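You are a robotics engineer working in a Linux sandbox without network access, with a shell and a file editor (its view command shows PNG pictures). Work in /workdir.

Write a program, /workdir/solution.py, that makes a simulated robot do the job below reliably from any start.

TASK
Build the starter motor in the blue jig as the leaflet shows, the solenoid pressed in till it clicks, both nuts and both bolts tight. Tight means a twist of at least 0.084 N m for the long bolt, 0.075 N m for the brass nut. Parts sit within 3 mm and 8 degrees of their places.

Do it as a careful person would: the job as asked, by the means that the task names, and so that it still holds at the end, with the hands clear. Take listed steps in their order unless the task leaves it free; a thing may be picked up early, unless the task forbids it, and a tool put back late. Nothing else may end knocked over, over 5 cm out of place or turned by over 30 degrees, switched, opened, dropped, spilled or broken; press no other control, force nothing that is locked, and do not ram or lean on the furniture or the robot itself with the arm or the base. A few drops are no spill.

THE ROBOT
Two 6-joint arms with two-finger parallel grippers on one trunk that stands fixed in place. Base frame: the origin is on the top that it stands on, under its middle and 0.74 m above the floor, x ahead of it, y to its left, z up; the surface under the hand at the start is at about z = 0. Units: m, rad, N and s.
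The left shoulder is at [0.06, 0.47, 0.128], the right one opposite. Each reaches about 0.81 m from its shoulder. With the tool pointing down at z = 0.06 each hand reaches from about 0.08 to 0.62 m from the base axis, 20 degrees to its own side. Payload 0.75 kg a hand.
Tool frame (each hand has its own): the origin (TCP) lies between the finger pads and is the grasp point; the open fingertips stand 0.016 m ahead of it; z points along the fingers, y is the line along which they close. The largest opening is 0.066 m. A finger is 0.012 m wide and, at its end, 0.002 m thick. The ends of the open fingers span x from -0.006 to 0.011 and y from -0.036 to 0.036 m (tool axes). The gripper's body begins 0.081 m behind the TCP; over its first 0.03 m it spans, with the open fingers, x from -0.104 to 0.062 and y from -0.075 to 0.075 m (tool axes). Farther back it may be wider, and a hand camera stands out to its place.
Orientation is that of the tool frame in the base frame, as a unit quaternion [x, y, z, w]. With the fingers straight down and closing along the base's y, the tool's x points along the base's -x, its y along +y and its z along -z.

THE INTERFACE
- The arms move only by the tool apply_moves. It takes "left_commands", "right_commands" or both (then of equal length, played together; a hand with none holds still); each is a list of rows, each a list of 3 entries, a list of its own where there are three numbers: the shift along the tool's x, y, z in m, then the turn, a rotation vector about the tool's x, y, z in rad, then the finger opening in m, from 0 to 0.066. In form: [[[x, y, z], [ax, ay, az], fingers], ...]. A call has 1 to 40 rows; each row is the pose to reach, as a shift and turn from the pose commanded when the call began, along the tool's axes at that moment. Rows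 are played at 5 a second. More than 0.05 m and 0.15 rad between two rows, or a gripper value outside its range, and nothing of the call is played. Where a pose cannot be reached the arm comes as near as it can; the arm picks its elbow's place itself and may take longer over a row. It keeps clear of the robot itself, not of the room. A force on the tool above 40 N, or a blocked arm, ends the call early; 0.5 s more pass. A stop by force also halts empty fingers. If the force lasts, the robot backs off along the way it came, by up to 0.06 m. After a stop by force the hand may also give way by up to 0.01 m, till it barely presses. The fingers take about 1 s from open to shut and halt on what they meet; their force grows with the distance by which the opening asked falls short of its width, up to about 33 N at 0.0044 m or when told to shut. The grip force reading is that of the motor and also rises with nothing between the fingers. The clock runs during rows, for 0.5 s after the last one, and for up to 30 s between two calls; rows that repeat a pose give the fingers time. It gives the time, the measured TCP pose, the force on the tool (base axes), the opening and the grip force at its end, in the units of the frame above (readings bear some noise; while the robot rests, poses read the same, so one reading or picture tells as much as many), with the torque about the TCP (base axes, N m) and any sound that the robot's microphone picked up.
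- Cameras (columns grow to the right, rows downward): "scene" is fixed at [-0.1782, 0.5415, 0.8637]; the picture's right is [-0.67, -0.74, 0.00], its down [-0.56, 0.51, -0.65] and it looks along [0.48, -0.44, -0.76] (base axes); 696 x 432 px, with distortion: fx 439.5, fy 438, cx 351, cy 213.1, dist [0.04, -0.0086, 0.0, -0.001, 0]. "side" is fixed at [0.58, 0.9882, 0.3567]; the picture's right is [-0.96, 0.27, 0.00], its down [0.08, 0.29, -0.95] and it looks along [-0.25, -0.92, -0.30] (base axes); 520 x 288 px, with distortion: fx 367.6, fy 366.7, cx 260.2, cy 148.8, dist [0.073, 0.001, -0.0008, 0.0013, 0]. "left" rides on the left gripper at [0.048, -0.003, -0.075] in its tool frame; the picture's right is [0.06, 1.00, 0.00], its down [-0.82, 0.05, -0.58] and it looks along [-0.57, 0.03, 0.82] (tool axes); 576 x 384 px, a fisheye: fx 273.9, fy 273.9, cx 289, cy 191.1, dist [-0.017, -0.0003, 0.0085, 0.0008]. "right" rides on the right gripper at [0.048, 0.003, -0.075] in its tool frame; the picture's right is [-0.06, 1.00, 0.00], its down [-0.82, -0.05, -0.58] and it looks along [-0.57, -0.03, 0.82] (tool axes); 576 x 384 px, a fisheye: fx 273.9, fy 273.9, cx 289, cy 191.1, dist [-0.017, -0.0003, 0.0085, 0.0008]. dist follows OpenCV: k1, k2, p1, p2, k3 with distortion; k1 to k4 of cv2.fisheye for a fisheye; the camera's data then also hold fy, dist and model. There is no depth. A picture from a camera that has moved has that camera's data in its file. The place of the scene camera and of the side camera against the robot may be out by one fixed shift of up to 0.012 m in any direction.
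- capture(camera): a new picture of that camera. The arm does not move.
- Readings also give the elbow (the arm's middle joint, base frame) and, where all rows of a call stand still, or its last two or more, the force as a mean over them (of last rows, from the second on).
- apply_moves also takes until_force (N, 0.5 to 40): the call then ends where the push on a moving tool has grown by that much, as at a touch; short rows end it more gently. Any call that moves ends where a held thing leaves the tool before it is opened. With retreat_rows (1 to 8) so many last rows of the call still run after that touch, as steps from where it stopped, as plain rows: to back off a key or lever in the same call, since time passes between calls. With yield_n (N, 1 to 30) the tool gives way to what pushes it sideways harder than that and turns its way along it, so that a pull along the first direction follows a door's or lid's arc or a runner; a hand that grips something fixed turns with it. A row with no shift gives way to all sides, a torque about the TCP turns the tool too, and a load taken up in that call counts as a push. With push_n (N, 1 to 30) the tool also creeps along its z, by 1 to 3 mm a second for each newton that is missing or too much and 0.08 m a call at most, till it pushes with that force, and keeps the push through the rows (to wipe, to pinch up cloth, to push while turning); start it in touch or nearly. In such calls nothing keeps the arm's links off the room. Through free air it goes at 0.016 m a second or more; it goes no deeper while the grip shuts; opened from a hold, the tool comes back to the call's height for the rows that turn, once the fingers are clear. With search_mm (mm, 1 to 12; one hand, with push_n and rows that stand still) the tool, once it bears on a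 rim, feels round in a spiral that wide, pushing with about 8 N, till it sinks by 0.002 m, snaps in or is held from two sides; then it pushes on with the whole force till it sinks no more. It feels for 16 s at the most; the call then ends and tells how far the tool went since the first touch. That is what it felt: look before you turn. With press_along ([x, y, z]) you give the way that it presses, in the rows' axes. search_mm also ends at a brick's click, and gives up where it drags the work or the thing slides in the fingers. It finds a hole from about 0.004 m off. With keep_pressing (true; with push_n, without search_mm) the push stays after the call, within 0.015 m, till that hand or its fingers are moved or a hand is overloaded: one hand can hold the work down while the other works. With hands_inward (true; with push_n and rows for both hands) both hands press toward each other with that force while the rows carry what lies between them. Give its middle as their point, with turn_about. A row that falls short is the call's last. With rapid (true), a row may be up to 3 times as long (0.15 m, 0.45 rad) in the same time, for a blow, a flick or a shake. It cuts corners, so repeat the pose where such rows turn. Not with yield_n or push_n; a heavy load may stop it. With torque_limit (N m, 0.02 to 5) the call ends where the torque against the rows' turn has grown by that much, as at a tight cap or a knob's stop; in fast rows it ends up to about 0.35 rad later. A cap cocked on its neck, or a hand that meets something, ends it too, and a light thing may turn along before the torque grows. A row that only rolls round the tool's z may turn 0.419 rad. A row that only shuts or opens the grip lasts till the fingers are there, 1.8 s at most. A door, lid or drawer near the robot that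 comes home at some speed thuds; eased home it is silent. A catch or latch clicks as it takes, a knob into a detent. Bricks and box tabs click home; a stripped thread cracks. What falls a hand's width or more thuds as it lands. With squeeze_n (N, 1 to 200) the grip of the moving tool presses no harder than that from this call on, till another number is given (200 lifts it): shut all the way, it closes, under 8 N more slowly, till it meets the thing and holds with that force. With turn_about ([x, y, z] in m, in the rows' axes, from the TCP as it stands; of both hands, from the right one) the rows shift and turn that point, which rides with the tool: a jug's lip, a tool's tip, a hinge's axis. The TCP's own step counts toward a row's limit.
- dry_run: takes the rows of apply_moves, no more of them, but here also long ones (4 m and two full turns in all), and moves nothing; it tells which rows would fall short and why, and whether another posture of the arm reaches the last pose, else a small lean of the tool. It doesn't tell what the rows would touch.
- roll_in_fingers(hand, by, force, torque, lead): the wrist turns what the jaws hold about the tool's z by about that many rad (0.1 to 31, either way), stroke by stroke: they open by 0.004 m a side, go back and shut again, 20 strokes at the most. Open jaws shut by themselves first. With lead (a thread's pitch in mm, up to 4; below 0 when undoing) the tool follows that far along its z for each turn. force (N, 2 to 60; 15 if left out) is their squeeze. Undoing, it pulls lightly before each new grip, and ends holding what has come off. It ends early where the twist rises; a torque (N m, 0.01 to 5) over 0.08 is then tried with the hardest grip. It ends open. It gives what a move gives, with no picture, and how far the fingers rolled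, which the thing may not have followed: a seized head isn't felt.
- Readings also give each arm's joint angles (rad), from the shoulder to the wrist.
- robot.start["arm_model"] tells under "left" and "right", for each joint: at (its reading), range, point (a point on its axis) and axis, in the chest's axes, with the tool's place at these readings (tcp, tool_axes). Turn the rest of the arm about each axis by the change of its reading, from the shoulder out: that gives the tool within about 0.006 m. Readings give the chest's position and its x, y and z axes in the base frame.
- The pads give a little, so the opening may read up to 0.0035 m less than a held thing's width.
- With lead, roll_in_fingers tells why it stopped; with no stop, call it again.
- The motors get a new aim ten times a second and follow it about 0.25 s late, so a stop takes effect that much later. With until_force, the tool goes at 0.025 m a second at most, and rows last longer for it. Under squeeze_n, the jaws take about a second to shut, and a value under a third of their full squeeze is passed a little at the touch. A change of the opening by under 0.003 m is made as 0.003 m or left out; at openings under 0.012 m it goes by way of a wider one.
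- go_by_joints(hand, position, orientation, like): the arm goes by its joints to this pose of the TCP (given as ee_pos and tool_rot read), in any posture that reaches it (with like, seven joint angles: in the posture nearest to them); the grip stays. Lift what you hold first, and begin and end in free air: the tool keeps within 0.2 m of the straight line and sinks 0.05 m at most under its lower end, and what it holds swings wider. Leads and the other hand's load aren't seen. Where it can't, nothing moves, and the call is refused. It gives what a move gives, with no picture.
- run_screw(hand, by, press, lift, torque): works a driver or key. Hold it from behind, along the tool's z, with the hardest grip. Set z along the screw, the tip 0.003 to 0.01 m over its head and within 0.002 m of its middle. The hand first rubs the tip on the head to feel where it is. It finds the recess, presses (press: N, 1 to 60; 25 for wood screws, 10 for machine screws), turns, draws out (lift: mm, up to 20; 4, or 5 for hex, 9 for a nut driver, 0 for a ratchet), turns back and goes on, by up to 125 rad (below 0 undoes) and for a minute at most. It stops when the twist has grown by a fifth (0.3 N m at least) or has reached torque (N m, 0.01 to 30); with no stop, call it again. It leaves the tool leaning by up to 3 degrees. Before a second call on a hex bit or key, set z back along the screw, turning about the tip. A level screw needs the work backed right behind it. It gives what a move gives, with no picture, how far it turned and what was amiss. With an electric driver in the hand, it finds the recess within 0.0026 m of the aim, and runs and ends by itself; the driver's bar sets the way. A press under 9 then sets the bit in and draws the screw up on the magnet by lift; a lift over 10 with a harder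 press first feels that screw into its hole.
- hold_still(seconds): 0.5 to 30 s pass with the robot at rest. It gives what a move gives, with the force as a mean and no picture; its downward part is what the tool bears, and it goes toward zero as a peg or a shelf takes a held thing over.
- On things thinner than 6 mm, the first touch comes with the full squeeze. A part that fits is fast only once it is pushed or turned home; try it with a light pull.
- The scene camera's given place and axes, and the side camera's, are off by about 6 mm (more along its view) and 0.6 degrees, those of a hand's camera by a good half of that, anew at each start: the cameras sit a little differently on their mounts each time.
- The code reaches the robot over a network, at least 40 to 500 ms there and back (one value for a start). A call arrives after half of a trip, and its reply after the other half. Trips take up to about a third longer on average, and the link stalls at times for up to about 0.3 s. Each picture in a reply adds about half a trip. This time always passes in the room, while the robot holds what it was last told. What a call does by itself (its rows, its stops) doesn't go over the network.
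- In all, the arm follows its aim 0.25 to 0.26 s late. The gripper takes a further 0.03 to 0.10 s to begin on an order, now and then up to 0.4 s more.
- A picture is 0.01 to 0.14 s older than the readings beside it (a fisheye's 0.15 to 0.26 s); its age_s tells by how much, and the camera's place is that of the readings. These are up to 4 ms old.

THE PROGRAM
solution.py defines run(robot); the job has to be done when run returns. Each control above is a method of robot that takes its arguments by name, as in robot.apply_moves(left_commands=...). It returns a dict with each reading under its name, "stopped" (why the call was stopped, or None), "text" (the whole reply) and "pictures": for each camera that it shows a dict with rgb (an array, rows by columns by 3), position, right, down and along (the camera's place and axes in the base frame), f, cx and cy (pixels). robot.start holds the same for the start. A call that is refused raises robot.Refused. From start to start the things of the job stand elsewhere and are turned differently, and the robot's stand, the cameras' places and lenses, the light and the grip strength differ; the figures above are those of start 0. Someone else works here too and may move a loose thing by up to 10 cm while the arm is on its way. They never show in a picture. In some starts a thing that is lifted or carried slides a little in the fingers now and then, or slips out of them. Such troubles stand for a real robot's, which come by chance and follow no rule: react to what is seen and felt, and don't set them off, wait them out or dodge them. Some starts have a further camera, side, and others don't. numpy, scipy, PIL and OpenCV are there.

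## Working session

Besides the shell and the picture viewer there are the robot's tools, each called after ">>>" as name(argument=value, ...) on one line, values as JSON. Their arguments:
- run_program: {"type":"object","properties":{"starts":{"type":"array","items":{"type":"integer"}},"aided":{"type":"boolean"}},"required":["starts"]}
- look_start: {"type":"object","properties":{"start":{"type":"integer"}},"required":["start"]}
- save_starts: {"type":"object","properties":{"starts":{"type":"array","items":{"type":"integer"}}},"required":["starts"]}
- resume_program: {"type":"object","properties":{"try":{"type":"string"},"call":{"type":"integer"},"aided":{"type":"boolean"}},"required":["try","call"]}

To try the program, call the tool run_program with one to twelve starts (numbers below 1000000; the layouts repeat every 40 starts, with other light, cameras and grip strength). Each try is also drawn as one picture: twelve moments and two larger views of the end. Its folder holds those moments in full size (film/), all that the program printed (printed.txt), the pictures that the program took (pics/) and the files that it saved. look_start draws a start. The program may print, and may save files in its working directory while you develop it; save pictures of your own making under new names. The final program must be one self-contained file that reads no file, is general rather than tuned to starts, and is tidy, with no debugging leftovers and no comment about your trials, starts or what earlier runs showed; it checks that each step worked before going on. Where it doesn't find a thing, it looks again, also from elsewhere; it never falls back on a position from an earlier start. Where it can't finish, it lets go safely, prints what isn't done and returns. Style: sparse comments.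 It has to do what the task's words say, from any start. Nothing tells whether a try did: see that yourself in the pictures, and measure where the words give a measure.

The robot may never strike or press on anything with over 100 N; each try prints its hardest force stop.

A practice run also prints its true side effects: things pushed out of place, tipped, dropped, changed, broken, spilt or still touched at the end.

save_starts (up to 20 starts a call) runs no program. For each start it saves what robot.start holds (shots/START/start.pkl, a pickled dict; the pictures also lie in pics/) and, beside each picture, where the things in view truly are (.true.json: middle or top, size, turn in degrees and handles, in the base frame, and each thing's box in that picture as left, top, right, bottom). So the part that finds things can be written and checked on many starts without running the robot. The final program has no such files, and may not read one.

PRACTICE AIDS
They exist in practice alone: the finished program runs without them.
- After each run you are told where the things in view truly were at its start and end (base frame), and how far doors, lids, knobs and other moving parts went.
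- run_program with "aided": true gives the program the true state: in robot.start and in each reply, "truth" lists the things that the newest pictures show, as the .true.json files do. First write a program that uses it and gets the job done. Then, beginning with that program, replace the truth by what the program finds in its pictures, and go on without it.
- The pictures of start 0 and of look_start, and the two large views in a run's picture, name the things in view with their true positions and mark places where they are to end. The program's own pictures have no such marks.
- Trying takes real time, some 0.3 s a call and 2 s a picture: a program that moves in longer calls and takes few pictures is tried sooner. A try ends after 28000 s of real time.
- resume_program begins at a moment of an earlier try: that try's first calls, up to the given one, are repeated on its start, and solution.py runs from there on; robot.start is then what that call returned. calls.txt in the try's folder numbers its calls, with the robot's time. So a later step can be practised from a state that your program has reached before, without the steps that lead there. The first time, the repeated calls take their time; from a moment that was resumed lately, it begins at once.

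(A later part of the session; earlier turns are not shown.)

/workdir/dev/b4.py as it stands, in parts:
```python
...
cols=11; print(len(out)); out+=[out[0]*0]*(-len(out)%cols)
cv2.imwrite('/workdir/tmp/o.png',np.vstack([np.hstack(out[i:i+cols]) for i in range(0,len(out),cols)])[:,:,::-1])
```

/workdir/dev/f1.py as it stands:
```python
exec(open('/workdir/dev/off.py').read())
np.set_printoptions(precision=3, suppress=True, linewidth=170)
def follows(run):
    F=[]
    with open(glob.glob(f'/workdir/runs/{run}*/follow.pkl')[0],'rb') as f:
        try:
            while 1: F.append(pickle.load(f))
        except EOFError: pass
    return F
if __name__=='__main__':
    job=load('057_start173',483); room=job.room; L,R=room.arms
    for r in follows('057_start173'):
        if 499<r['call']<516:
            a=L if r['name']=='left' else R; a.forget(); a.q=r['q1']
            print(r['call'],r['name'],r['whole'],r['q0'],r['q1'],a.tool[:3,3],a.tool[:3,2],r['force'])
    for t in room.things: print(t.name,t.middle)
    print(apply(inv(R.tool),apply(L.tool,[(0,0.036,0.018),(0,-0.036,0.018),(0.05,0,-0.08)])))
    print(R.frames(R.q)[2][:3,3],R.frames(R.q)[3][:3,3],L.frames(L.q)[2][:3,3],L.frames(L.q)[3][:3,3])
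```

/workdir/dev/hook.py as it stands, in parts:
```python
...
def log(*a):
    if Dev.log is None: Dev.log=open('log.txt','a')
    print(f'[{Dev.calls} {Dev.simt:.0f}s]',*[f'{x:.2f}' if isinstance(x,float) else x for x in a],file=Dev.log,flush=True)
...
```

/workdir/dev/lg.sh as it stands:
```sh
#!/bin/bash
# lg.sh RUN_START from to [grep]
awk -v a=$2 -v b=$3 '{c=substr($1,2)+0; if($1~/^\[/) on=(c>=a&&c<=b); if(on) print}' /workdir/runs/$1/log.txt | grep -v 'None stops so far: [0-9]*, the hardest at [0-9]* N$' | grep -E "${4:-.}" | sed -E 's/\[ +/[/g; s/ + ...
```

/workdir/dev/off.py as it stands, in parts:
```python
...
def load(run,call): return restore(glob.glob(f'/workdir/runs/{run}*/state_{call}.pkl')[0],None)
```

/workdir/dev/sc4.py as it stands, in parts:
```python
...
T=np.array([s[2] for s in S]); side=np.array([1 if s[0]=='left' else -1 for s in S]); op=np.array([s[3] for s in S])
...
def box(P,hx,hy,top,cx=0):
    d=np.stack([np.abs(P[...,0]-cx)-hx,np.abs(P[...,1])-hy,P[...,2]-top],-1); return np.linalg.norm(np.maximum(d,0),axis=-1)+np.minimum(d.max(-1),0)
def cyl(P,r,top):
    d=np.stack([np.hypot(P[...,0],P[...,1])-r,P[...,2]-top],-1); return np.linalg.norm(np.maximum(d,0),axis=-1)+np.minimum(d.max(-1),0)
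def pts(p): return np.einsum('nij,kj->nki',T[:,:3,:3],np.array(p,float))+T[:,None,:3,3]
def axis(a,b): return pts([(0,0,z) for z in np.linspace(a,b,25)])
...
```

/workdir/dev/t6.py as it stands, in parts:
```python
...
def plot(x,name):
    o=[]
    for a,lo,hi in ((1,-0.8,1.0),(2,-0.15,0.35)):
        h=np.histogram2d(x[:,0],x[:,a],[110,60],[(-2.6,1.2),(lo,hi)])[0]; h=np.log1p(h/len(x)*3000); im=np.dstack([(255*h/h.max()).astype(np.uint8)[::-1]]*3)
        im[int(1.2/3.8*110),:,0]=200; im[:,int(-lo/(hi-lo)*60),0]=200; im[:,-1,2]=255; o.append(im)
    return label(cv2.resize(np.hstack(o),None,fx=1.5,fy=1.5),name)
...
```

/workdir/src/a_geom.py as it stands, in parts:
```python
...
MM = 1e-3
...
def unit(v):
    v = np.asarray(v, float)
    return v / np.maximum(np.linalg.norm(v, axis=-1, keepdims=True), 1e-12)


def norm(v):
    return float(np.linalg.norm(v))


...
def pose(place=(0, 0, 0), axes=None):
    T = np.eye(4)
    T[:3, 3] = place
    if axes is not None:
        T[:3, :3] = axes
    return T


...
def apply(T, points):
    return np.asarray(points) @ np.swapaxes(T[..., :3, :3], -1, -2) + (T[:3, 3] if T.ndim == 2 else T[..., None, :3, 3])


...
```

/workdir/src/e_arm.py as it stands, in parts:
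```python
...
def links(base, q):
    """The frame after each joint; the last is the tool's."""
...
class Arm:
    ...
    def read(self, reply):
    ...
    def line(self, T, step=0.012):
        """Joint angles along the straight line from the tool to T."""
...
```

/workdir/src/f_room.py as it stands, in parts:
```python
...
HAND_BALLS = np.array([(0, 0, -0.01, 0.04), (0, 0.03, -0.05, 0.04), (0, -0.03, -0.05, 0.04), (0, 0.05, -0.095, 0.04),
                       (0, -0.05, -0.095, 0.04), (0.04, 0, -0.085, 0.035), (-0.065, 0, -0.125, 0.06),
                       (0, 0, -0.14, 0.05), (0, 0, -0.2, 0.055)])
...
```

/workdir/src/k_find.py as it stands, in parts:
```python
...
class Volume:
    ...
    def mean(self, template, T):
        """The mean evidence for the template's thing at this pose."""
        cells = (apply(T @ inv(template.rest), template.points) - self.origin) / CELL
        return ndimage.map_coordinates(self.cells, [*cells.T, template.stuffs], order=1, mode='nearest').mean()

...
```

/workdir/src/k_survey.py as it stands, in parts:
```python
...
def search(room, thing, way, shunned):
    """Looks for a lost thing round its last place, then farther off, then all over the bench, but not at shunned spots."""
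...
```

```bash
cd /workdir; python3 - <<'E'
exec(open('/workdir/dev/sc4.py').read().split("M={")[0])
def ball(P,z,r): return np.linalg.norm(P-(0,0,z),axis=-1)-r
def sym(p): return pts([(x,s*y,z) for x,y,z in p for s in (1,-1)])
def seg(a,b): return [tuple(np.add(a,np.subtract(b,a)*t)) for t in np.linspace(0,1,8)]
def body(P,x): return np.minimum(cyl(P,x[0],x[1]),cyl(P,x[2],x[3]))
def bodyb(P,x): return np.minimum(box(P,x[0],x[0],x[1]),cyl(P,x[2],x[3]))
def mk(b): return lambda x: np.minimum(b(sym(seg((0,x[4],x[5]),(0,x[6],x[7]))),x).min(1)-x[8], b(pts(seg((x[9],0,x[10]),(x[11],0,x[12]))),x).min(1)-x[13])
rng=np.random.default_rng(0)
for n,f in (('cyl',mk(body)),('box',mk(bodyb))):
  best=None
  for t in range(6):
    x0=np.array([0.11,0.03,0.06,0.1,0.035,0.01,0.05,-0.08,0.02,0.05,-0.09,-0.08,-0.12,0.03])+rng.normal(0,0.01,14)
    r=least_squares(lambda x:np.r_[f(x),0.03*(x-x0)],x0,loss='cauchy',f_scale=0.003,diff_step=1e-3)
    if best is None or r.cost<best.cost: best=r
  print(n,best.x/MM,np.percentile(f(best.x),[1,5,25,50,75,95,99])/MM)
HB=pts(HAND_BALLS[:,:3]); 
f=lambda x: (np.minimum(np.minimum(ball(HB,x[0],x[1]),ball(HB,x[2],x[3])),ball(HB,x[4],x[5]))-HAND_BALLS[:,3]).min(1)
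x0=np.array([-0.05,0.14,0.05,0.085,0.11,0.08]); r=least_squares(lambda x:np.r_[f(x),0.03*(x-x0)],x0,loss='cauchy',f_scale=0.003,diff_step=1e-3); print('HB',r.x/MM,np.percentile(f(r.x),[1,5,25,50,75,95,99])/MM)
f=lambda x: (np.minimum(np.minimum(ball(H66,x[0],x[1]),ball(H66,x[2],x[3])),ball(H66,x[4],x[5]))).min(1)
r=least_squares(lambda x:np.r_[f(x),0.03*(x-x0)],x0,loss='cauchy',f_scale=0.003,diff_step=1e-3); print('H66',r.x/MM,np.percentile(f(r.x),[1,5,25,50,75,95,99])/MM)
f=lambda x: (np.minimum(np.minimum(ball(H,x[0],x[1]),ball(H,x[2],x[3])),ball(H,x[4],x[5]))).min(1)
r=least_squares(lambda x:np.r_[f(x),0.03*(x-x0)],x0,loss='cauchy',f_scale=0.003,diff_step=1e-3); print('H',r.x/MM,np.percentile(f(r.x),[1,5,25,50,75,95,99])/MM)
E
```

```text
(529, 951, 3)
cyl [ 150.583  115.209  118.36   144.462   23.993   -7.028   59.292  -82.996  -17.556   19.659  -93.32   -76.205 -131.966   -2.69 ] [-15.054 -10.503  -3.167  -0.081   3.327   8.519  12.047]
box [  98.503  -18.952   75.703   70.527   28.765  -18.858   59.567  -95.556   61.23    68.288  -86.784 -524.795 -178.22    35.824] [-16.714 -11.276  -3.71   -0.15    3.919   9.92   13.48 ]
HB [-60.147 141.671  50.     85.     14.496 118.758] [-35.245 -21.631  -8.138  -0.725   5.216  12.154  16.453]
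H66 [ 33.588 111.886  50.     85.     41.938 115.316] [-30.199 -22.862  -8.08   -0.824   2.972   7.493   9.733]
H [ 35.288 119.582  -3.591 104.295  46.408 110.121] [-28.733 -21.724  -7.292  -0.204   6.62   18.756  23.516]
```

```bash
cd /workdir; python3 - <<'E'
exec(open('/workdir/dev/sc4.py').read().split("M={")[0])
import matplotlib; matplotlib.use('Agg')
import matplotlib.pyplot as plt
# for each sample the hand point nearest to a nominal body; plot r,z and x,y
d=np.minimum(cyl(H66,0.11,0.02),cyl(H66,0.06,0.15)); k=d.argmin(1); P=H66[np.arange(len(k)),k]
fig,ax=plt.subplots(1,3,figsize=(16,5.5))
allp=H66.reshape(-1,3)[::3]; ys=np.repeat(side,H66.shape[1])[::3]
r=np.hypot(allp[:,0],allp[:,1]); m=(r<0.2)&(allp[:,2]<0.3)
ax[0].plot(r[m],allp[m,2],',k'); 
m=(allp[:,2]<0.03); ax[1].plot(allp[m,0],allp[m,1]*ys[m],',k'); ax[1].set_aspect(1)
m=(allp[:,2]>0.06)&(allp[:,2]<0.1); ax[2].plot(allp[m,0],allp[m,1]*ys[m],',k'); ax[2].set_aspect(1)
for a in ax: a.grid(alpha=.3)
plt.tight_layout(); plt.savefig('/workdir/tmp/o.png',dpi=70)
E
```

```text
(529, 951, 3)Traceback (most recent call last):
  File "<stdin>", line 2, in <module>
ModuleNotFoundError: No module named 'matplotlib'
```

View /workdir/tmp/o.png

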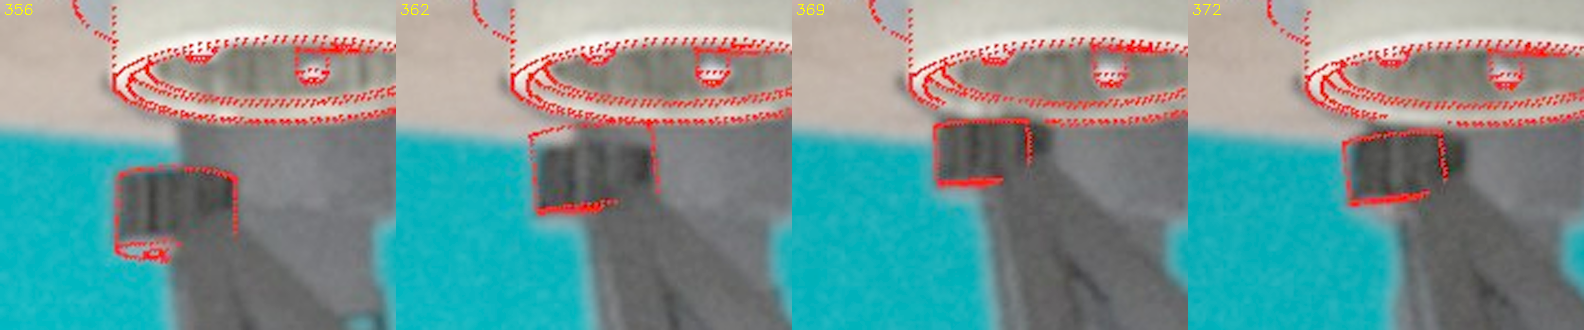

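```bash
cd /workdir; python3 - <<'E'
exec(open('/workdir/dev/sc4.py').read().split("M={")[0])
allp=H66.reshape(-1,3); ys=np.repeat(side,H66.shape[1])
r=np.hypot(allp[:,0],allp[:,1])
def plot(x,y,x0,y0):
    im=np.full((500,500,3),255,np.uint8)
    for g in np.arange(-0.25,0.3,0.05):
        u=int((g-x0)*1600); v=499-int((g-y0)*1600); cv2.line(im,(u,0),(u,499),(200,200,255) if abs(g)>1e-3 else (0,0,255)); cv2.line(im,(0,v),(499,v),(200,200,255) if abs(g)>1e-3 else (0,0,255))
    u=((x-x0)*1600).astype(int); v=499-((y-y0)*1600).astype(int); m=(u>=0)&(u<500)&(v>=0)&(v<500); im[v[m],u[m]]=0; return im
a=plot(r,allp[:,2],-0.01,-0.01); m=allp[:,2]<0.03; b=plot(allp[m,0],(allp[:,1]*ys)[m],-0.1,-0.19)
m=(allp[:,2]>0.06)&(allp[:,2]<0.1); c=plot(allp[m,0],(allp[:,1]*ys)[m],-0.1,-0.19)
cv2.imwrite('/workdir/tmp/o.png',np.hstack([a,b,c]))
E
```

```text
(529, 951, 3)
```

View /workdir/tmp/o.png

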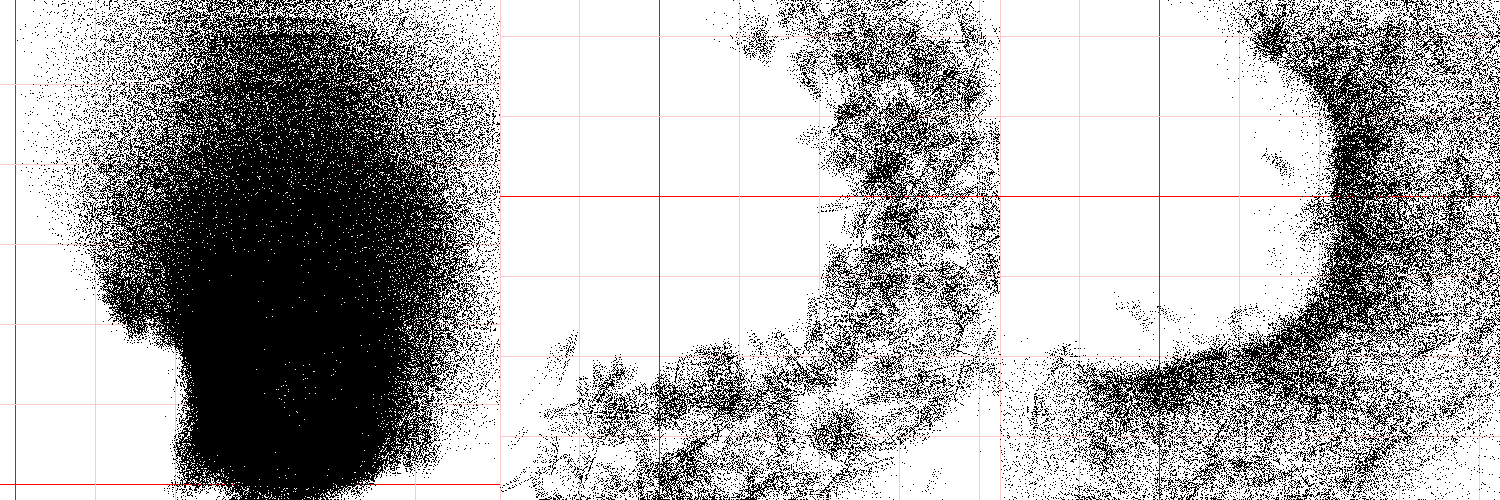

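```bash
cd /workdir; python3 - <<'E'
exec(open('/workdir/dev/sc4.py').read().split("M={")[0])
def rbox(P,a,top,rr):
    d=np.abs(P[...,:2])-(a-rr); e=np.linalg.norm(np.maximum(d,0),axis=-1)+np.minimum(d.max(-1),0)-rr
    d=np.stack([e,P[...,2]-top],-1); return np.linalg.norm(np.maximum(d,0),axis=-1)+np.minimum(d.max(-1),0)
rng=np.random.default_rng(0)
def go(n,f,x0,tries=4,s=0.008):
    best=None
    for t in range(tries):
        x1=np.array(x0)+rng.normal(0,s,len(x0))*(t>0)
        r=least_squares(lambda x:np.r_[f(x),0.03*(x-x1)],x1,loss='cauchy',f_scale=0.003,diff_step=1e-3)
        if best is None or r.cost<best.cost: best=r
    print(n,best.x/MM,np.percentile(f(best.x),[1,5,25,50,75,95,99])/MM); return f(best.x)
Hs=H66[:,::3]
go('rbox',lambda x: rbox(Hs,x[0],x[1],x[2]).min(1)-x[3],[0.1,0.08,0.03,0.01],2)
g=np.array([(a,b,c) for a in np.linspace(0,1,5) for b in np.linspace(-1,1,7) for c in np.linspace(0,1,6) if (a in(0,1))+(b in(-1,1))+(c in(0,1))>=2])
def hb(x0,x1,y,z0,z1): return pts(np.c_[x0+(x1-x0)*g[:,0],y*g[:,1],z0+(z1-z0)*g[:,2]])
e=go('boxes',lambda x: np.minimum(rbox(hb(*x[3:8]),*x[:3]).min(1),rbox(hb(*x[8:13]),*x[:3]).min(1)),[0.1,0.08,0.02,-0.02,0.02,0.05,-0.08,0.018,-0.1,0.06,0.075,-0.15,-0.08])
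def caps(x):
    P=np.concatenate([pts([(x[3]+(x[6]-x[3])*t,s*(x[4]+(x[7]-x[4])*t),x[5]+(x[8]-x[5])*t) for t in np.linspace(0,1,8)]) for s in (1,-1)],1)
    return np.minimum(rbox(P,*x[:3]).min(1)-x[9], rbox(axis(x[10],-0.2),*x[:3]).min(1)-x[11])
e=go('caps',caps,[0.1,0.08,0.02,0,0.036,0,0,0.05,-0.08,0.02,-0.1,0.07])
for n,v in (('tilt',T[:,2,2]),('z',T[:,2,3]),('op',op),('side',side),('xr',(T[:,:2,0]*unit(T[:,:2,3])).sum(1)),('zr',(T[:,:2,2]*unit(T[:,:2,3])).sum(1)),('az',np.arctan2(T[:,1,3]*side,T[:,0,3]))):
    o=np.argsort(v); print(n,[(round(float(v[k].mean()),2),round(float(np.median(e[k]))*1e3,1)) for k in np.array_split(o,8)])
E
```

```text
(529, 951, 3)
rbox [119.168  98.184 103.833  -9.201] [-15.739  -8.802  -3.091  -0.007   2.615   8.04   13.408]
boxes [ 117.491  106.99   102.243   -9.061   11.089   46.296  -94.509  -17.202  -49.8     34.5     63.522 -103.228  -91.27 ] [-20.937 -11.93   -4.608  -0.118   4.178  12.533  23.679]
caps [  79.549   72.744   66.625    2.093   31.856   -8.509   11.277  119.048 -217.065   47.731 -108.844   93.364] [-15.279 -10.233  -3.591   0.202   4.035  11.447  15.636]
tilt [(-1.0, 0.4), (-0.99, 1.2), (-0.97, 0.2), (-0.94, 0.4), (-0.91, -0.6), (-0.84, -0.3), (-0.77, 0.4), (-0.68, -0.3)]
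z [(0.02, -0.2), (0.02, -0.8), (0.03, 0.1), (0.04, 0.3), (0.05, 2.8), (0.06, -0.8), (0.09, -0.8), (0.11, 2.3)]
op [(0.01, -0.1), (0.01, -0.4), (0.02, 0.3), (0.03, 1.0), (0.03, -0.3), (0.05, 1.1), (0.07, 0.4), (0.07, -0.5)]
side [(-1.0, 1.0), (-1.0, -1.1), (-1.0, 0.3), (-0.73, -0.4), (1.0, -0.1), (1.0, 0.1), (1.0, 0.6), (1.0, -0.4)]
xr [(-0.95, -1.1), (-0.84, -0.9), (-0.65, 2.3), (-0.41, 0.6), (-0.13, -2.1), (0.14, -0.6), (0.49, 3.8), (0.85, 1.6)]
zr [(-0.55, -0.8), (-0.3, -0.3), (-0.16, 0.7), (-0.05, -0.3), (0.02, 0.0), (0.1, 1.4), (0.22, 0.2), (0.42, 0.1)]
az [(-1.7, -0.0), (-1.33, -2.3), (-0.89, -1.8), (-0.53, 0.7), (-0.22, 0.5), (0.1, 1.6), (0.42, 1.5), (0.72, -1.3)]
```

```bash
cd /workdir; python3 - <<'E'
exec(open('/workdir/dev/sc4.py').read().split("M={")[0])
rows=pickle.load(open('/workdir/tmp/sc.pkl','rb'))
hit=np.array([r[3] for r in rows]); Q=np.array([r[5]+r[7] if r[3] else r[4] for r in rows]); TT=links(pose((0,0,0.128)),Q)[-1]
CORN=np.array([(x,s*y,z) for x,y,z in ((0,0.036,0.016),(0,0.048,-0.02),(0,0.062,-0.055),(0,0.075,-0.085),(0.06,0.02,-0.09),(-0.1,0.02,-0.11)) for s in (1,-1)])
def away(T,z,P,rad): return (np.linalg.norm(apply(T,P)-(0,0,z),axis=-1)-rad).min(-1)
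for n,P,rad in (('HB',HAND_BALLS[:,:3],HAND_BALLS[:,3]),('CORN',CORN,0),('H66',p66[::6],0)):
  for z in (0.03,0.045,0.06):
    a=away(TT,z,P,rad)/MM; b=away(T,z,P,rad)/MM
    print(n,z,'dry',np.percentile(b,[5,25,50,75,95]).round(),'hits',np.sort(a[hit]).round()[:-1],'ok',np.sort(a[~hit]).round()[[0,2,4,6,10,20,40,80]])
E
```

```text
(529, 951, 3)
HB 0.03 dry [ 91. 104. 111. 118. 124.] hits [109. 111. 112. 112. 113. 119. 119. 121. 130. 130. 130. 130.] ok [106. 113. 114. 114. 115. 119. 125. 132.]
HB 0.045 dry [ 84.  97. 106. 112. 119.] hits [101. 104. 107. 108. 108. 114. 114. 116. 122. 122. 122. 123.] ok [101. 106. 109. 110. 110. 114. 118. 126.]
HB 0.06 dry [ 77.  91. 101. 108. 115.] hits [ 94.  97. 102. 105. 105. 111. 111. 112. 116. 116. 116. 116.] ok [ 97. 100. 102. 103. 105. 109. 113. 122.]
CORN 0.03 dry [107. 119. 125. 132. 141.] hits [108. 121. 123. 123. 126. 132. 132. 132. 132. 133. 133. 134.] ok [117. 121. 123. 125. 128. 130. 138. 146.]
CORN 0.045 dry [ 98. 114. 121. 127. 135.] hits [100. 116. 119. 120. 121. 127. 127. 128. 130. 130. 131. 132.] ok [110. 114. 118. 121. 123. 127. 134. 141.]
CORN 0.06 dry [ 90. 109. 118. 124. 131.] hits [ 94. 109. 115. 119. 121. 123. 123. 123. 129. 129. 130. 131.] ok [103. 111. 112. 118. 120. 124. 130. 136.]
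H66 0.03 dry [101. 114. 120. 125. 130.] hits [109. 114. 116. 116. 121. 128. 128. 129. 130. 130. 130. 130.] ok [112. 117. 119. 120. 121. 125. 133. 142.]
H66 0.045 dry [ 93. 109. 116. 120. 125.] hits [100. 112. 112. 114. 118. 123. 124. 124. 124. 125. 125. 125.] ok [105. 110. 112. 113. 118. 121. 128. 137.]
H66 0.06 dry [ 84. 105. 112. 117. 122.] hits [ 93. 109. 110. 111. 117. 119. 120. 120. 120. 121. 123. 123.] ok [101. 104. 106. 108. 113. 117. 125. 131.]
```

```bash
cd /workdir; W=200 dev/lg.sh 062_start193 330 380; sed -n 1,254p src/d_vision.py | grep -n "def hunt" ; sed -n '/^class Guess/,$p' src/d_vision.py
```

```text
[330 460s] study l[-0.1 1. 0.4] 0.59 r[0.8 -0.1 -0.1] 0.56 motor [0. 0.]
[330 460s] inspect planet [-0.4 0.4 -1.1 0. 0.3 0.6] 0.49 0.51
[330 460s] TRUTH [('planet carrier', [0.325, 0.069, 0.08], 173.0, 0), ('planet gear', [0.207, 0.378, 0.006], -99.0, 0), ('planet gear', [0.323, 0.054, 0.113], 128.0, 0), ('planet gear', [0.405, 0.585,
[330 460s] CHECKPOINT place planet rss 357 330 real 421 wait 242 cpu 67
[330 460s] plan left [np.int64(15), np.int64(9)] True -1.65 -0.60 [0. 20.]
[333 470s] locate planet [-0.5 -1.7 0.1] [0.4 -0.3 1. ] tool [-0. -0.1 0.5 0. -0.2 0. ] 0.62
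[335 472s] locate planet [0.1 -0. 0.1] [0.2 -0.2 -0.1] tool [-0.1 -0.1 0.1 0. -0. 0. ] 0.52
[336 473s] reply apply_moves None left hand out of reach, approached as far as the arm can: row 5 (row 5: the arm would meet the robot's body; short by 0.005 m and 0.0 rad)
[336 473s] at grasp [-0.4 -0.4 -5.8 0.1 0. -0.2] [-0.8 -1.1 2.2]
[338 476s] TROUBLE the fingers missed the planet
[338 476s] plan left [np.int64(3), np.int64(3)] True -1.75 -0.60 [0. 20.]
[342 485s] locate planet [-0.5 0.1 -0. ] [-0.1 0.2 -7.1] tool [-0.1 -0.1 -0. 0. -0.1 -0.1] 0.65
[344 487s] locate planet [-0.1 0.1 0. ] [0.1 0.2 -0.9] tool [0. -0.1 0. 0. -0. -0. ] 0.60
[345 489s] reply apply_moves None left hand out of reach, approached as far as the arm can: row 6 (row 6: the arm would meet the robot's body; short by 0.003 m and 0.0 rad)
[345 489s] at grasp [1.4 -0.2 -3.4 -0.3 0. -0.3] [-2. -3.3 9.6]
[347 492s] reply apply_moves stopped in row 1 (left hand): the held thing left the tool; the commanded pose is now the measured one 
[348 493s] gap 16.80 18.00 31.20 [1.8 -0.3 -3.6 -0.1 0. 0.1]
[350 494s] held planet [0.4 0.2 0.1 0. 0.1 -0.1] 0.58 0.58 -0.00 
[350 494s] insert -1.02 [9. 6.]
[352 502s] route True 52 tilt 0.00 [-1.1 -0.3 2.6 0.6 1.1 -2.1] [-1.1 0.4 1.3 0.5 1.5 -1.5] 0.11
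[356 506s] held planet [0.3 0.1 0. 0.1 -0. -0. ] 0.59 0.58 -0.02 
[356 506s] study l[-1.4 -0.5 0.2] 0.58 r[0.9 -0.6 0.2] 0.51 motor [0. -0.6] [-0.2 -0.4 -1.4]
[356 506s] over planet [2.3 2.4 -2.1 0.8 -0. 0.1] 0.60 0.64 [('est-true', array([-0.7, 1. , 1.8]), 0, 1.2)]
[356 506s] gate [3.7 1.4 4. ] [0.6 1.1 0.2]
[362 511s] held planet [0. 0.1 0.1 -0. -0. 0.1] 0.56 0.55 -0.00 
[362 511s] study l[-0.3 -1.2 0.2] 0.59 r[0.2 -0.3 -0.2] 0.51 motor [0.1 -0.2] [-0. 0.1 0.4]
[362 511s] over planet [0.4 0.2 -1.3 -0.2 -1.5 -0.2] 0.56 0.54 [('est-true', array([0.4, 0.9, 0.3]), 1, 1.3)]
[362 511s] gate [1.3 0.3 -2.7] [0.2 -1.3 -0.1]
[369 517s] held planet [0.3 0.4 0.8 0.1 0. -0. ] 0.58 0.57 -0.01 
[369 517s] study l[0.3 -0.4 -0. ] 0.56 r[0.5 -0.2 -0.4] 0.51 motor [0. -0.1] [0.1 0.1 0.1]
[369 517s] over planet [2.4 2.3 -3.2 -0.2 -1.7 0. ] 0.58 0.54 [('est-true', array([2.8, 2.1, -2.9]), 1, 2.0)]
[369 517s] gate [2. 2.9 -2. ] [-0.1 -2. -0. ]
[372 519s] held planet [0.4 0.7 1.6 0.1 0.2 -0.2] 0.58 0.59 0.00 
[372 519s] study l[-0.2 0.3 -0. ] 0.58 r[0. -0.1 0.3] 0.51 motor [0. -0.2] [0.1 -0. 0. ]
[372 519s] over planet [0.6 0.6 -0. 0.3 -1.2 -0.1] 0.59 0.51 [('est-true', array([3.9, 1.9, -3. ]), 2, 1.6)]
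[372 519s] gate [0.7 1.1 0.9] [0.3 -1.6 -0.3]
[377 525s] lower 6.40 [0.6 0.2 0.7] [-0.4 0.9 1.9] 16.80
[378 526s] lower 0.00 [-0.2 0.5 0. ] [0. -1.1 1.6] 16.80
[378 526s] down [-0.3 0.4 9. -0. -0. -0.2]
234:def hunt(sights, guess, draws=3000):
class Guess:
    """A pose to be fitted, with its spread (m and rad) about a pivot, along the outer frame's axes."""

    def __init__(self, T, place, angle, pivot=(0, 0, 0)):
        self.T = self.prior = T
        A = adjoint(pose(-apply(T, pivot)) @ T)
        self.weight = A.T @ np.diag(np.r_[np.ones(3) / place, np.ones(3) / angle] ** 2) @ A
        self.spread = np.linalg.inv(self.weight)

    def moved(self):
        return untwist(inv(self.prior) @ self.T)


class Sight:
    """A shape in a picture. Both poses are chains of matrices and guesses, multiplied in order."""

    def __init__(self, picture, camera, shape, place, screens=(), trust=1.0):
        self.picture, self.camera, self.shape, self.place = picture, camera, shape, place
        self.screens, self.trust = screens, trust
        self.k, self.rough, self.aside = np.zeros(0, int), shape.rough, np.zeros(6)

    @staticmethod
    def product(chain):
        T = np.eye(4)
        for link in chain:
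            T = T @ (link.T if isinstance(link, Guess) else link)
        return T

    def relative(self):
        return inv(self.product(self.camera)) @ self.product(self.place) @ twist(self.aside)

    def leeway(self):
        """The covariance of the twist by which a rough shape may seem to lie aside, most of all in depth."""
        shape = self.shape
        ray = shape.middle - inv(self.relative())[:3, 3]
        A = adjoint(pose(shape.middle, between(EZ, unit(ray))[:3, :3]))
        return A @ np.diag(self.rough * np.r_[1, 1, np.array([2.5 * norm(ray), 2, 2, 2]) / shape.radius]) ** 2 @ A.T

    def levers(self):
        """For each guess, the twist of the shape (own frame) per twist of the guess."""
        back = inv(self.product(self.place))
        for chain, sign in ((self.place, 1), (self.camera, -1)):
            for i, link in enumerate(chain):
                if isinstance(link, Guess):
                    yield link, sign * adjoint(back @ self.product(chain[:i + 1]))

    def choose(self):
        view = inv(self.product(self.camera))
        screens = [(shape, view @ self.product(chain)) for shape, chain in self.screens]
        self.k = outline(self.picture, self.shape, self.relative(), screens)

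    def search(self, reach):
        """Finds the edges within reach pixels of each sample."""
        pixels, normals, motion = across_edges(self.picture, self.shape, self.relative(), self.k)
        self.J = np.einsum('np,npa->na', normals, motion)
        steps = np.arange(-reach - 1, reach + 2.0)
        g = self.picture.contrast(pixels[:, None] + steps[:, None] * normals[:, None], normals)
        a, b, c = g[:, :-2], g[:, 1:-1], g[:, 2:]
        peak = (b > a) & (b >= c)
        self.offsets = steps[1:-1] + peak * 0.5 * (a - c) / np.minimum(a - 2 * b + c, -1e-6)
        self.strength = peak * b * b / (b * b + 16) * np.sqrt(b / (b.max(1, keepdims=True) + 1e-6))

    def pull(self, moved, blur):
        gap = self.offsets - moved[:, None]
        w = self.strength * np.exp(-0.5 * (gap / blur) ** 2)
        total = w.sum(1) + 1e-9
        return (w * gap).sum(1) / total, total / (total + 0.25)

    def match(self):
        """The share of the expected edges that are there, 0 to 1."""
        if len(self.k) < 8:
            return 0.0
        self.search(3)
        return float(np.minimum((self.strength * np.exp(-0.5 * (self.offsets / 0.9) ** 2)).sum(1), 1).mean())


def fit(sights, guesses, blurs=(4, 2.5, 1.5, 1, 0.7)):
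    """Moves the guesses until the model edges lie on the picture's, from coarse to fine."""
    slot = {id(g): slice(6 * i, 6 * i + 6) for i, g in enumerate(guesses)}
    n = 6 * len(guesses)
    for stage, blur in enumerate(blurs):
        rows = []
        for s in sights:
            if stage in (0, 2):
                s.choose()
            if len(s.k) >= 8:
                s.search(int(2.5 * blur + 2))
                A = np.zeros((6, n))
                for guess, lever in s.levers():
                    if id(guess) in slot:
                        A[:, slot[id(guess)]] += lever
                rows.append((s, A, s.leeway(), s.aside))
        away = np.concatenate([g.moved() for g in guesses])
        prior = np.zeros((n, n))
        for g in guesses:
            prior[slot[id(g)], slot[id(g)]] = g.weight
        x, H = np.zeros(n), prior
        for _ in range(4):
            H, b, shares = prior.copy(), -prior @ (away + x), []
            for s, A, leeway, before in rows:
                gap, w = s.pull(s.J @ (A @ x + s.aside - before), blur)
                weighted = s.J.T * w * s.trust * min(0.5, 60 / len(w)) / (0.15 + 0.3 * blur * blur)
                stiff = weighted @ s.J
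                soften = np.linalg.inv(np.eye(6) + stiff @ leeway)
                shares.append((soften @ (weighted @ gap + stiff @ s.aside), soften @ stiff @ A))
                H += A.T @ shares[-1][1]
                b += A.T @ shares[-1][0]
            step = np.linalg.solve(H, b)
            x += step
            for (s, _, leeway, _), (pull, stiff) in zip(rows, shares):
                s.aside = leeway @ (pull - stiff @ step)
        spread = np.linalg.inv(H)
        for g in guesses:
            g.T = g.T @ twist(x[slot[id(g)]])
            g.spread = spread[slot[id(g)], slot[id(g)]]


def hunt(sights, guess, draws=3000):
    """Moves a guess to the best of many poses drawn from its spread."""
    root, rows = np.linalg.cholesky(guess.spread), []
    for s in sights:
        levers = [lever for link, lever in s.levers() if link is guess]
        if levers:
            s.choose()
        if levers and len(s.k) >= 8:
            pixels, normals, motion = across_edges(s.picture, s.shape, s.relative(), s.k[:100])
            rows.append((s.picture, pixels.astype('f4'), normals, (motion @ sum(levers) @ root).astype('f4')))
    if not rows:
        return
    rng = np.random.default_rng(0)
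    x = rng.normal(0, 1.3, (draws, 6)).astype('f4')
    x[0] = 0
    for size in (0.5, 0.3, 0.15, 0.07, 0):
        score = sum(len(pixels) * picture.strength(pixels + np.tensordot(x, motion, (1, 2)), normals, size < 0.2)
                    for picture, pixels, normals, motion in rows) / sum(len(row[1]) for row in rows)
        best = x[np.argsort(0.003 * (x * x).sum(1) - score)[:20]]
        x = np.r_[best, best.repeat(draws // 80, 0) + rng.normal(0, size, (draws // 80 * 20, 6))].astype('f4')
    guess.T = guess.T @ twist(root @ best[0])
```

```bash
cd /workdir; cat > dev/ovs.py <<'E'
import re,glob,collections,numpy as np,sys
np.set_printoptions(precision=1,suppress=True,linewidth=200)
vec=lambda s: np.array([float(x) for x in s.replace(',',' ').split()])
seqs=[]
for f in sorted(glob.glob('/workdir/runs/0[56]*/log.txt')):
    if f.split('/')[3]<sys.argv[1]: continue
    cur=None; caught=False
    for l in open(f):
        if re.search(r'\] gap ',l): 
            v=re.search(r'\[([^\[\]]*)\]\s*$',l); cur=dict(run=f.split('/')[3],looks=[],off=vec(v.group(1))); seqs.append(cur); caught=False
        if 'caught' in l or ' lower ' in l: caught=True
        m=re.search(r"^\[(\d+).*over (\w+) \[([^\]]*)\].*est-true', array\(\[([^\]]*)\]",l)
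        if m and cur is not None:
            cur['name']=m.group(2); cur['looks'].append((int(m.group(1)),vec(m.group(3)),vec(m.group(4)),caught)); caught=False
seqs=[s for s in seqs if s['looks']]
for name in dict.fromkeys(s['name'] for s in seqs):
    S=[s for s in seqs if s['name']==name]
    first=[np.linalg.norm(s['looks'][0][1][:3]) for s in S]; later=[np.linalg.norm(l[1][:3]) for s in S for l in s['looks'][1:] if not l[3]]
    e=[np.linalg.norm(l[2][:2]) for s in S for l in s['looks']]
    print(name,len(S),'first',np.percentile(first,[50,90,100]),'later',np.percentile(later or [0],[50,90,97,100]),'err',np.percentile(e,[50,90,97,100]))
for s in seqs:
    if s['name'] in ('bolt',): continue
    for a,b in zip(s['looks'],s['looks'][1:]):
        if np.linalg.norm(b[1][:3])>2 and not b[3]: print(s['run'],s['name'],b[0],'step',b[1],'err',a[2],'->',b[2])
E
python3 dev/ovs.py 056
```

```text
pinion 25 first [0.3 0.8 1.6] later [0.2 0.4 0.7 1.2] err [0.9 1.4 1.9 2.2]
ring 29 first [0.5 0.8 1.8] later [0.2 0.5 0.8 1.3] err [0.8 1.3 1.6 2.3]
carrier 26 first [0.9 2.5 7.1] later [0.4 1.2 1.4 1.6] err [0.9 1.6 2.  3.2]
planet 71 first [1.1 1.9 3.9] later [0.9 2.  2.5 4.6] err [1.  2.2 3.5 6.9]
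bearing 34 first [0.3 0.6 3.9] later [0.3 0.7 1.  1.8] err [0.6 1.2 1.6 2.2]
armature 23 first [0.6 1.5 6.8] later [0.4 0.9 1.2 1.9] err [1.2 2.4 2.8 3.3]
barrel 21 first [ 0.8  3.5 18. ] later [0.5 1.5 3.  4.8] err [1.  1.9 2.4 3.7]
plunger 19 first [0.5 1.2 4.4] later [0.6 4.6 5.9 6. ] err [0.9 2.1 3.1 3.8]
solenoid 21 first [0.6 2.1 3.1] later [0.2 0.6 1.9 2.8] err [1.  2.3 3.  3.4]
brushes 20 first [0.3 0.8 1.1] later [0.2 0.4 0.6 0.9] err [0.9 1.5 1.6 1.7]
cover 21 first [0.3 0.5 0.9] later [0.2 1.1 2.2 3.2] err [0.9 1.6 2.1 3.7]
bolt 31 first [ 1.7  3.6 10.8] later [ 1.8  7.5 11.1 14.6] err [ 1.6  3.8  6.6 11.2]
nose 20 first [ 0.7  3.5 11.3] later [ 0.2  2.1  7.2 16. ] err [ 8.1 14.6 18.  18.2]
nut 4 first [1.4 2.8 3.2] later [0.7 1.7 3.  3.6] err [1.6 2.8 3.2 3.4]
056_start128 planet 387 step [ 1.7 -1.1  1.5 -1.3 -1.3  0.4] err [0.1 2.3 2.2] -> [0.6 1.2 1. ]
056_start128 barrel 506 step [ 1.  -0.9 -1.8 -1.1 -0.7  0.2] err [-0.2  1.9  2.5] -> [0.5 1.  0.8]
056_start129 nose 124 step [-6.7  0.1  0.2  0.8  8.3  1.7] err [ -4.3 -16.1   0.9] -> [ -4.5 -13.9  -1.6]
056_start144 plunger 778 step [-1.7 -5.6  0.7 -7.4  2.3 -0.6] err [-0.2 -2.8  3.8] -> [-0.8 -3.5  4.8]
056_start144 plunger 782 step [-1.1 -5.9  0.4 -8.6  1.4 -0.3] err [-0.8 -3.5  4.8] -> [-0.6 -3.8  4.2]
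056_start144 plunger 812 step [ 0.1  0.  -2.2  0.5 -0.8  0.1] err [ 0.4 -1.1  2.4] -> [ 1.3 -1.   3. ]
056_start144 nut 1040 step [-0.9 -3.2 -1.3 -1.5  1.9  0.7] err [1.1 1.4 1.7] -> [2.4 1.1 3.8]
056_start147 solenoid 747 step [-1.9 -0.3 -1.6 -0.3  2.2  0.1] err [-0.9  0.1  0.5] -> [-0.6  0.1  0.1]
056_start157 nose 115 step [-15.3   2.3  -3.9   2.1  12.5   0.7] err [ -0.1 -14.4   5.5] -> [ 1.9 -5.6 -1.3]
056_start157 nose 121 step [-1.6  0.7  1.3  0.4  0.8  0.1] err [ 1.9 -5.6 -1.3] -> [ 1.9 -4.7 -1. ]
056_start157 planet 503 step [-1.  -1.2 -1.7 -1.8  0.2 -0.1] err [0.3 0.5 1. ] -> [ 0.1 -0.9 -0.5]
056_start158 planet 350 step [ 1.7 -1.1 -0.7 -0.9 -1.8  0.6] err [-0.7  1.2  1.6] -> [0.7 0.1 0.4]
056_start158 planet 436 step [-0.4 -1.1  1.9  1.  -2.1 -0. ] err [-0.9  0.5 -1.2] -> [0.6 0.2 3.2]
057_start163 planet 332 step [-1.   3.3 -2.7  1.4  1.6  0. ] err [ 1.5  1.2 -0.7] -> [ 5.3  2.9 -3.8]
057_start173 planet 418 step [-0.4 -0.5  1.9 -1.  -0.8 -0. ] err [1.1 0.1 1.7] -> [-0.2 -0.6  0.3]
057_start175 planet 400 step [ 1.4 -1.3  1.6 -0.3  1.2 -0.6] err [0.8 3.3 1.8] -> [-2.4  2.1  3.7]
057_start175 planet 406 step [-2.1 -0.5  0.9  1.6  2.8 -0.1] err [-2.4  2.1  3.7] -> [-4.   1.6  3.5]
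057_start175 planet 412 step [ 0.2 -0.3  4.   3.4 -1.1  0. ] err [-4.   1.6  3.5] -> [-5.1  2.7  8.9]
057_start176 nose 116 step [-6.8 -0.7  0.6 -0.3  8.2  1.8] err [-3.8  4.8 -0.2] -> [-4.1  7.6 -0.9]
057_start176 solenoid 683 step [ 2.8  0.4 -0.1  0.6 -3.6 -0.4] err [ 0.  -0.1  0.5] -> [ 0.2 -0.2  0.9]
057_start181 cover 1081 step [ 2.8  1.5  0.   2.8 -4.5 -1.4] err [-0.3  1.3  1.3] -> [-0.6  0.7  0.3]
057_start181 cover 1125 step [ 2.2  0.9  0.2  1.4 -3.7 -0.3] err [-3.2  1.8  3.7] -> [-1.8  1.1  3.4]
057_start181 cover 1381 step [ 1.9  1.1  0.1  2.  -3.2 -0.6] err [0.3 0.2 0.6] -> [ 0.2 -0.8 -0.1]
057_start181 cover 1385 step [ 1.9  1.   0.   1.4 -3.5  0.3] err [ 0.2 -0.8 -0.1] -> [-1.2  0.6  1.3]
062_start182 planet 389 step [-1.5  0.7 -1.3  1.3  0.7  0.1] err [ 1.1  0.9 -0.8] -> [-1.3  0.9 -2.5]
062_start182 barrel 497 step [ 0.5  3.3 -0.1  1.9 -0.2  0.7] err [1.9 1.4 1.9] -> [0.1 1.1 2.3]
062_start191 plunger 639 step [-0.1 -2.3  0.7 -2.3  0.1  1. ] err [-0.  -0.4  2.2] -> [-0.9 -2.1  2.8]
062_start191 plunger 644 step [ 0.2  2.1 -0.8  1.6 -0.  -0.5] err [-0.9 -2.1  2.8] -> [-0.4 -0.3  0.9]
062_start192 planet 494 step [-0.7 -0.1  2.6 -0.   0.9 -0.3] err [-0.8 -1.1  0.3] -> [-0.6 -0.8  1.7]
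062_start193 planet 306 step [ 1.3 -1.4  0.6 -1.2 -1.9  0.1] err [-0.4  2.   1.2] -> [ 0.3 -0.   1.4]
062_start193 planet 369 step [ 2.4  2.3 -3.2 -0.2 -1.7  0. ] err [0.4 0.9 0.3] -> [ 2.8  2.1 -2.9]
062_start193 barrel 1436 step [-3.3  3.4 -0.5  1.8  1.9 -0.3] err [-0.7  0.5  1. ] -> [-0.9 -0.2  1.6]
062_start194 plunger 601 step [ 0.4 -2.2  0.6 -2.9 -0.4 -0.1] err [-0.6 -0.2  2.1] -> [-0.6 -1.   2.1]
062_start194 plunger 605 step [-1.9  0.8 -0.6  1.   2.5  0.1] err [-0.6 -1.   2.1] -> [-1.2  0.1  1.3]
062_start194 plunger 611 step [ 4.6 -1.6  0.5 -2.4 -6.   6.4] err [-1.2  0.1  1.3] -> [ 0.2 -0.9  1.5]
062_start194 plunger 617 step [ 2.1  0.4  0.3  0.6 -3.   0.8] err [ 0.2 -0.9  1.5] -> [ 1.1 -1.   1. ]
062_start194 plunger 621 step [-4.4  1.5 -0.1  1.9  5.8 -0.4] err [ 1.1 -1.   1. ] -> [-0.2 -0.3  0.1]
```

```bash
cd /workdir; python3 - <<'E'
import sys; sys.argv=['','050']
exec(open('/workdir/dev/ovs.py').read().split("for name in dict")[0])
for name in ('planet','plunger','pinion','carrier','ring','bearing','nut','armature'):
    S=[s for s in seqs if s['name']==name]; rows=[]
    for s in S:
        L=[]
        for l in s['looks']:
            if l[3]: break
            L.append(l)
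        if not L: continue
        steps=np.cumsum([l[1][2] for l in L]); e=np.array([l[2][2] for l in L]); fro=e-steps
        rows.append((fro[-1],e[-1],fro[-1]+steps.mean(),fro[-1]+steps.sum()/(len(L)+1),s['off'][2],len(L),steps[0]))
    r=np.array(rows); print(name,len(r),'mean',r.mean(0),'std',r.std(0)*10, 'corr off/step0',np.corrcoef(r[:,4],r[:,6])[0,1].round(2), 'frozen+off',(r[:,0]+0.85*r[:,4]).std().round(2))
E
grep -n "rough" src/c_models.py src/b_solid.py src/g_look.py | cut -c1-200; sed -n '/^def sights_of/,/^def /p' src/g_look.py; sed -n '/^class View/,/^def /p' src/g_look.py
```

```text
planet 121 mean [0.7 0.7 0.8 0.7 0.2 3.  0.1] std [23.7 24.7 23.5 23.1 10.8 15.9  9.8] corr off/step0 0.2 frozen+off 2.29
plunger 32 mean [ 1.6  1.5  1.5  1.5  0.   2.4 -0.1] std [ 7.1  5.7  5.8  5.9 13.5  9.   4.5] corr off/step0 0.4 frozen+off 1.38
pinion 41 mean [ 1.3  1.2  1.2  1.2  0.8  2.2 -0. ] std [ 5.3  4.1  4.3  4.5 12.7  4.1  2.2] corr off/step0 0.24 frozen+off 1.12
carrier 42 mean [1.1 1.1 1.1 1.1 0.1 2.5 0. ] std [ 8.9  4.   4.2  4.9 11.9  6.6  7.3] corr off/step0 -0.12 frozen+off 1.42
ring 45 mean [0.4 0.7 0.7 0.6 0.2 2.5 0.3] std [5.  4.6 4.8 4.6 8.6 7.2 3.5] corr off/step0 0.08 frozen+off 0.91
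bearing 59 mean [ 1.8  1.4  1.4  1.6  0.1  2.5 -0.3] std [14.2  5.7  8.9 10.  10.2  8.1  7.1] corr off/step0 0.04 frozen+off 1.66
nut 6 mean [-0.1  0.4  0.6  0.4  0.8  3.   1. ] std [32.4 50.6 46.4 42.9  3.7 14.1 10.1] corr off/step0 0.29 frozen+off 3.28
armature 37 mean [ 0.8  0.6  0.7  0.7  0.4  2.7 -0.1] std [11.6  5.9  5.9  7.2  9.7  9.8  7.9] corr off/step0 0.31 frozen+off 1.3
src/c_models.py:74:                  tube(CUT, 2.4, 0, 13)], 1, 0.5, rough=0.4)
src/c_models.py:131:    return Shape([Turned(BRASS, [(0, 0), (8.4, 0), (8.4, 0.2), (6, 2.5), (0, 2.6)]), hexagon(BRASS, 12.5, 1, 9.1), tube(CUT, 4.1, 0, 9.1)], 0.8, 0.4, rough=0.25)
src/b_solid.py:113:    The edges of a rough shape (one with teeth, say) may seem to lie that many mm off.
src/b_solid.py:116:    def __init__(self, solids, step=2.0, cell=1.0, paint=None, rough=0.0):
src/b_solid.py:117:        self.solids, self.rough = solids, rough * MM
def sights_of(room, views, things, chains=None):
    """Sights of these things in these views; chains gives the poses of those being fitted."""
    chains, sights = chains or {}, []
    tools = {arm: arm.tool for arm in room.arms} | {view.arm: view.tool for view in views}
    chains = {arm.held: [tools[arm], arm.grip] for arm in room.arms if arm.held} | chains
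    solids = {t: (t.shape, chains.get(t, [t.T])) for t in [*room.things, *things]
              if t in chains or not (t.covered or t.lost or t.name == 'leaflet')}
    for view in views:
        eye, other = Sight.product(view.camera), room.other(view.arm)
        hand = [*fingers_at([tools[other]], other.gap), (shape_of('palm'), [tools[other]])]
        for thing in things:
            shape, chain = solids[thing]
            middle = apply(inv(eye) @ Sight.product(chain), shape.middle)
            if norm(middle) < 0.42 and unit(middle)[2] > 0.4 - shape.radius / norm(middle):
                screens = screens_before(eye[:3, 3], solids[thing], [*solids.values(), *hand])
                trust = 0.15 if thing is view.arm.held and shape is shape_of('bolt') else min(1, 0.2 / norm(middle)) ** 2
                sights.append(Sight(view.picture, view.camera, shape, chain, screens, trust))
                sights[-1].thing, sights[-1].view = thing, view
    return sights


def agreement(sights, thing=None, view=None):
class View:
    """A picture from a hand's camera, with the true pose of that hand still to be fitted."""

    def __init__(self, arm, doubt=1.0):
        self.arm, self.picture = arm, arm.picture()
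        self.q, self.gap = arm.q, arm.gap
        if arm.sighted is not None:
            doubt *= min(1.0, 0.35 + 2 * np.abs(arm.q - arm.sighted).max())
        self.tool = Guess(arm.tool, min(0.0022 * doubt, 0.0075), 0.012 * doubt, (0, 0, -0.03))
        self.camera = [self.tool, arm.mount]
        for shape, chain in fingers_at([inv(arm.mount)], self.gap):
            for solid in shape.solids:
                rim = apply(Sight.product(chain), np.concatenate([edge[0] for edge in solid.edges(4)]) * MM)
                rim = rim[unit(rim)[:, 2] > 0.15]
                if len(rim) > 2:
                    hull = cv2.convexHull(self.picture.pixels(rim).astype(np.int32))
                    cv2.fillConvexPoly(self.picture.blocked, hull, 1)
                    cv2.polylines(self.picture.blocked, [hull], True, 1, 7)


def screens_before(eye, solid, solids):
```

```bash
cd /workdir; python3 - <<'E'
import sys; sys.argv=['','040']
exec(open('/workdir/dev/ovs.py').read().split("for name in dict")[0].replace('0[56]*','0[456]*'))
for name in ('planet',):
    S=[s for s in seqs if s['name']==name]; rows=[]
    for s in S:
        L=[]
        for l in s['looks']:
            if l[3]: break
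            L.append(l)
        if not L: continue
        steps=np.cumsum([l[1][2] for l in L]); e=np.array([l[2][2] for l in L]); fro=e-steps
        if np.abs(fro-fro[0]).max()>2.5 or abs(fro[0])>7: continue
        f=fro[-1]; rows.append((f,e[-1],f+steps.mean(),f+steps.sum()/(len(L)+1),f+steps.sum()/(len(L)+2),f+np.median(np.r_[0,steps]),f-0.5*s['off'][2],len(L)))
        if abs(f-0.9)>1.8 or abs(e[-1]-0.9)>1.8: print(s['run'],L[0][0],'off',s['off'][:3],'frozen',round(f,1),'errs',e)
    r=np.array(rows); print(name,len(r),'mean',r.mean(0),'std',r.std(0)*10); print(np.percentile(np.abs(r-r.mean(0)),[50,90,97,100],axis=0))
E
```

```text
052_start50 522 off [-0.7  0.5 -1.5] frozen 3.1 errs [1.4 1.8 3.3]
052_start50 559 off [-0.8  0.9  1.5] frozen -4.1 errs [-4.4 -6.9 -5.7 -4.1 -0.5  1. ]
052_start51 485 off [ 0.2 -0.4 -1.1] frozen -1.8 errs [-3.  -7.  -4.8 -2.5 -3.5 -3.1]
053_start120 439 off [-0.2 -0.2  0.2] frozen 2.7 errs [1.8 1.4 1.1]
053_start81 441 off [6.3 4.8 4.6] frozen 1.6 errs [-0.1  0.1  0.5 -3. ]
056_start132 389 off [-1.7  1.2  0.3] frozen -0.3 errs [-0.5 -1.7]
056_start148 398 off [ 2.4 -0.8 -0.3] frozen 2.9 errs [2.8 1.5 0.8]
057_start163 319 off [-2.5 -0.2 -0.8] frozen 2.1 errs [ 0.5 -0.  -0.7 -3.8 -4.6]
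057_start173 371 off [-1.8 -1.8 -1.3] frozen 0.0 errs [ 0.2 -1.1 -1.6]
057_start176 398 off [ 2.5 -0.9  0.3] frozen 2.8 errs [1.6 1.  1. ]
057_start177 481 off [ 1.7 -1.9 -0.9] frozen 3.7 errs [1.3 0.6 0.7]
057_start178 393 off [-0.3  0.9 -0.3] frozen 3.1 errs [ 0.6 -0.5 -0.8]
057_start179 434 off [-0.3 -0.5 -2.3] frozen 3.7 errs [2.  1.8]
057_start180 695 off [ 2.8  1.1 -0. ] frozen 3.3 errs [1.2 0.5]
062_start182 370 off [ 2.  -0.2  0.8] frozen 2.0 errs [ 0.1 -0.3 -0.8 -2.5]
062_start186 266 off [0.2 0.5 0.4] frozen 2.8 errs [0.6 1.5 1.  1.7]
062_start193 356 off [ 1.8 -0.3 -3.6] frozen 3.6 errs [ 1.8  0.3 -2.9 -3. ]
planet 112 mean [1.2 1.  1.1 1.1 1.1 1.1 1.1 2.8] std [10.8 11.8 10.8  9.8  9.5 10.1 13.6  9.6]
[[0.6 0.5 0.5 0.5 0.4 0.4 0.8 0.8]
 [1.6 1.3 1.2 1.3 1.3 1.3 2.  1.2]
 [2.5 3.8 2.8 2.3 2.1 2.2 2.9 2.2]
 [5.3 5.6 5.2 4.9 4.7 5.2 6.  3.2]]
```

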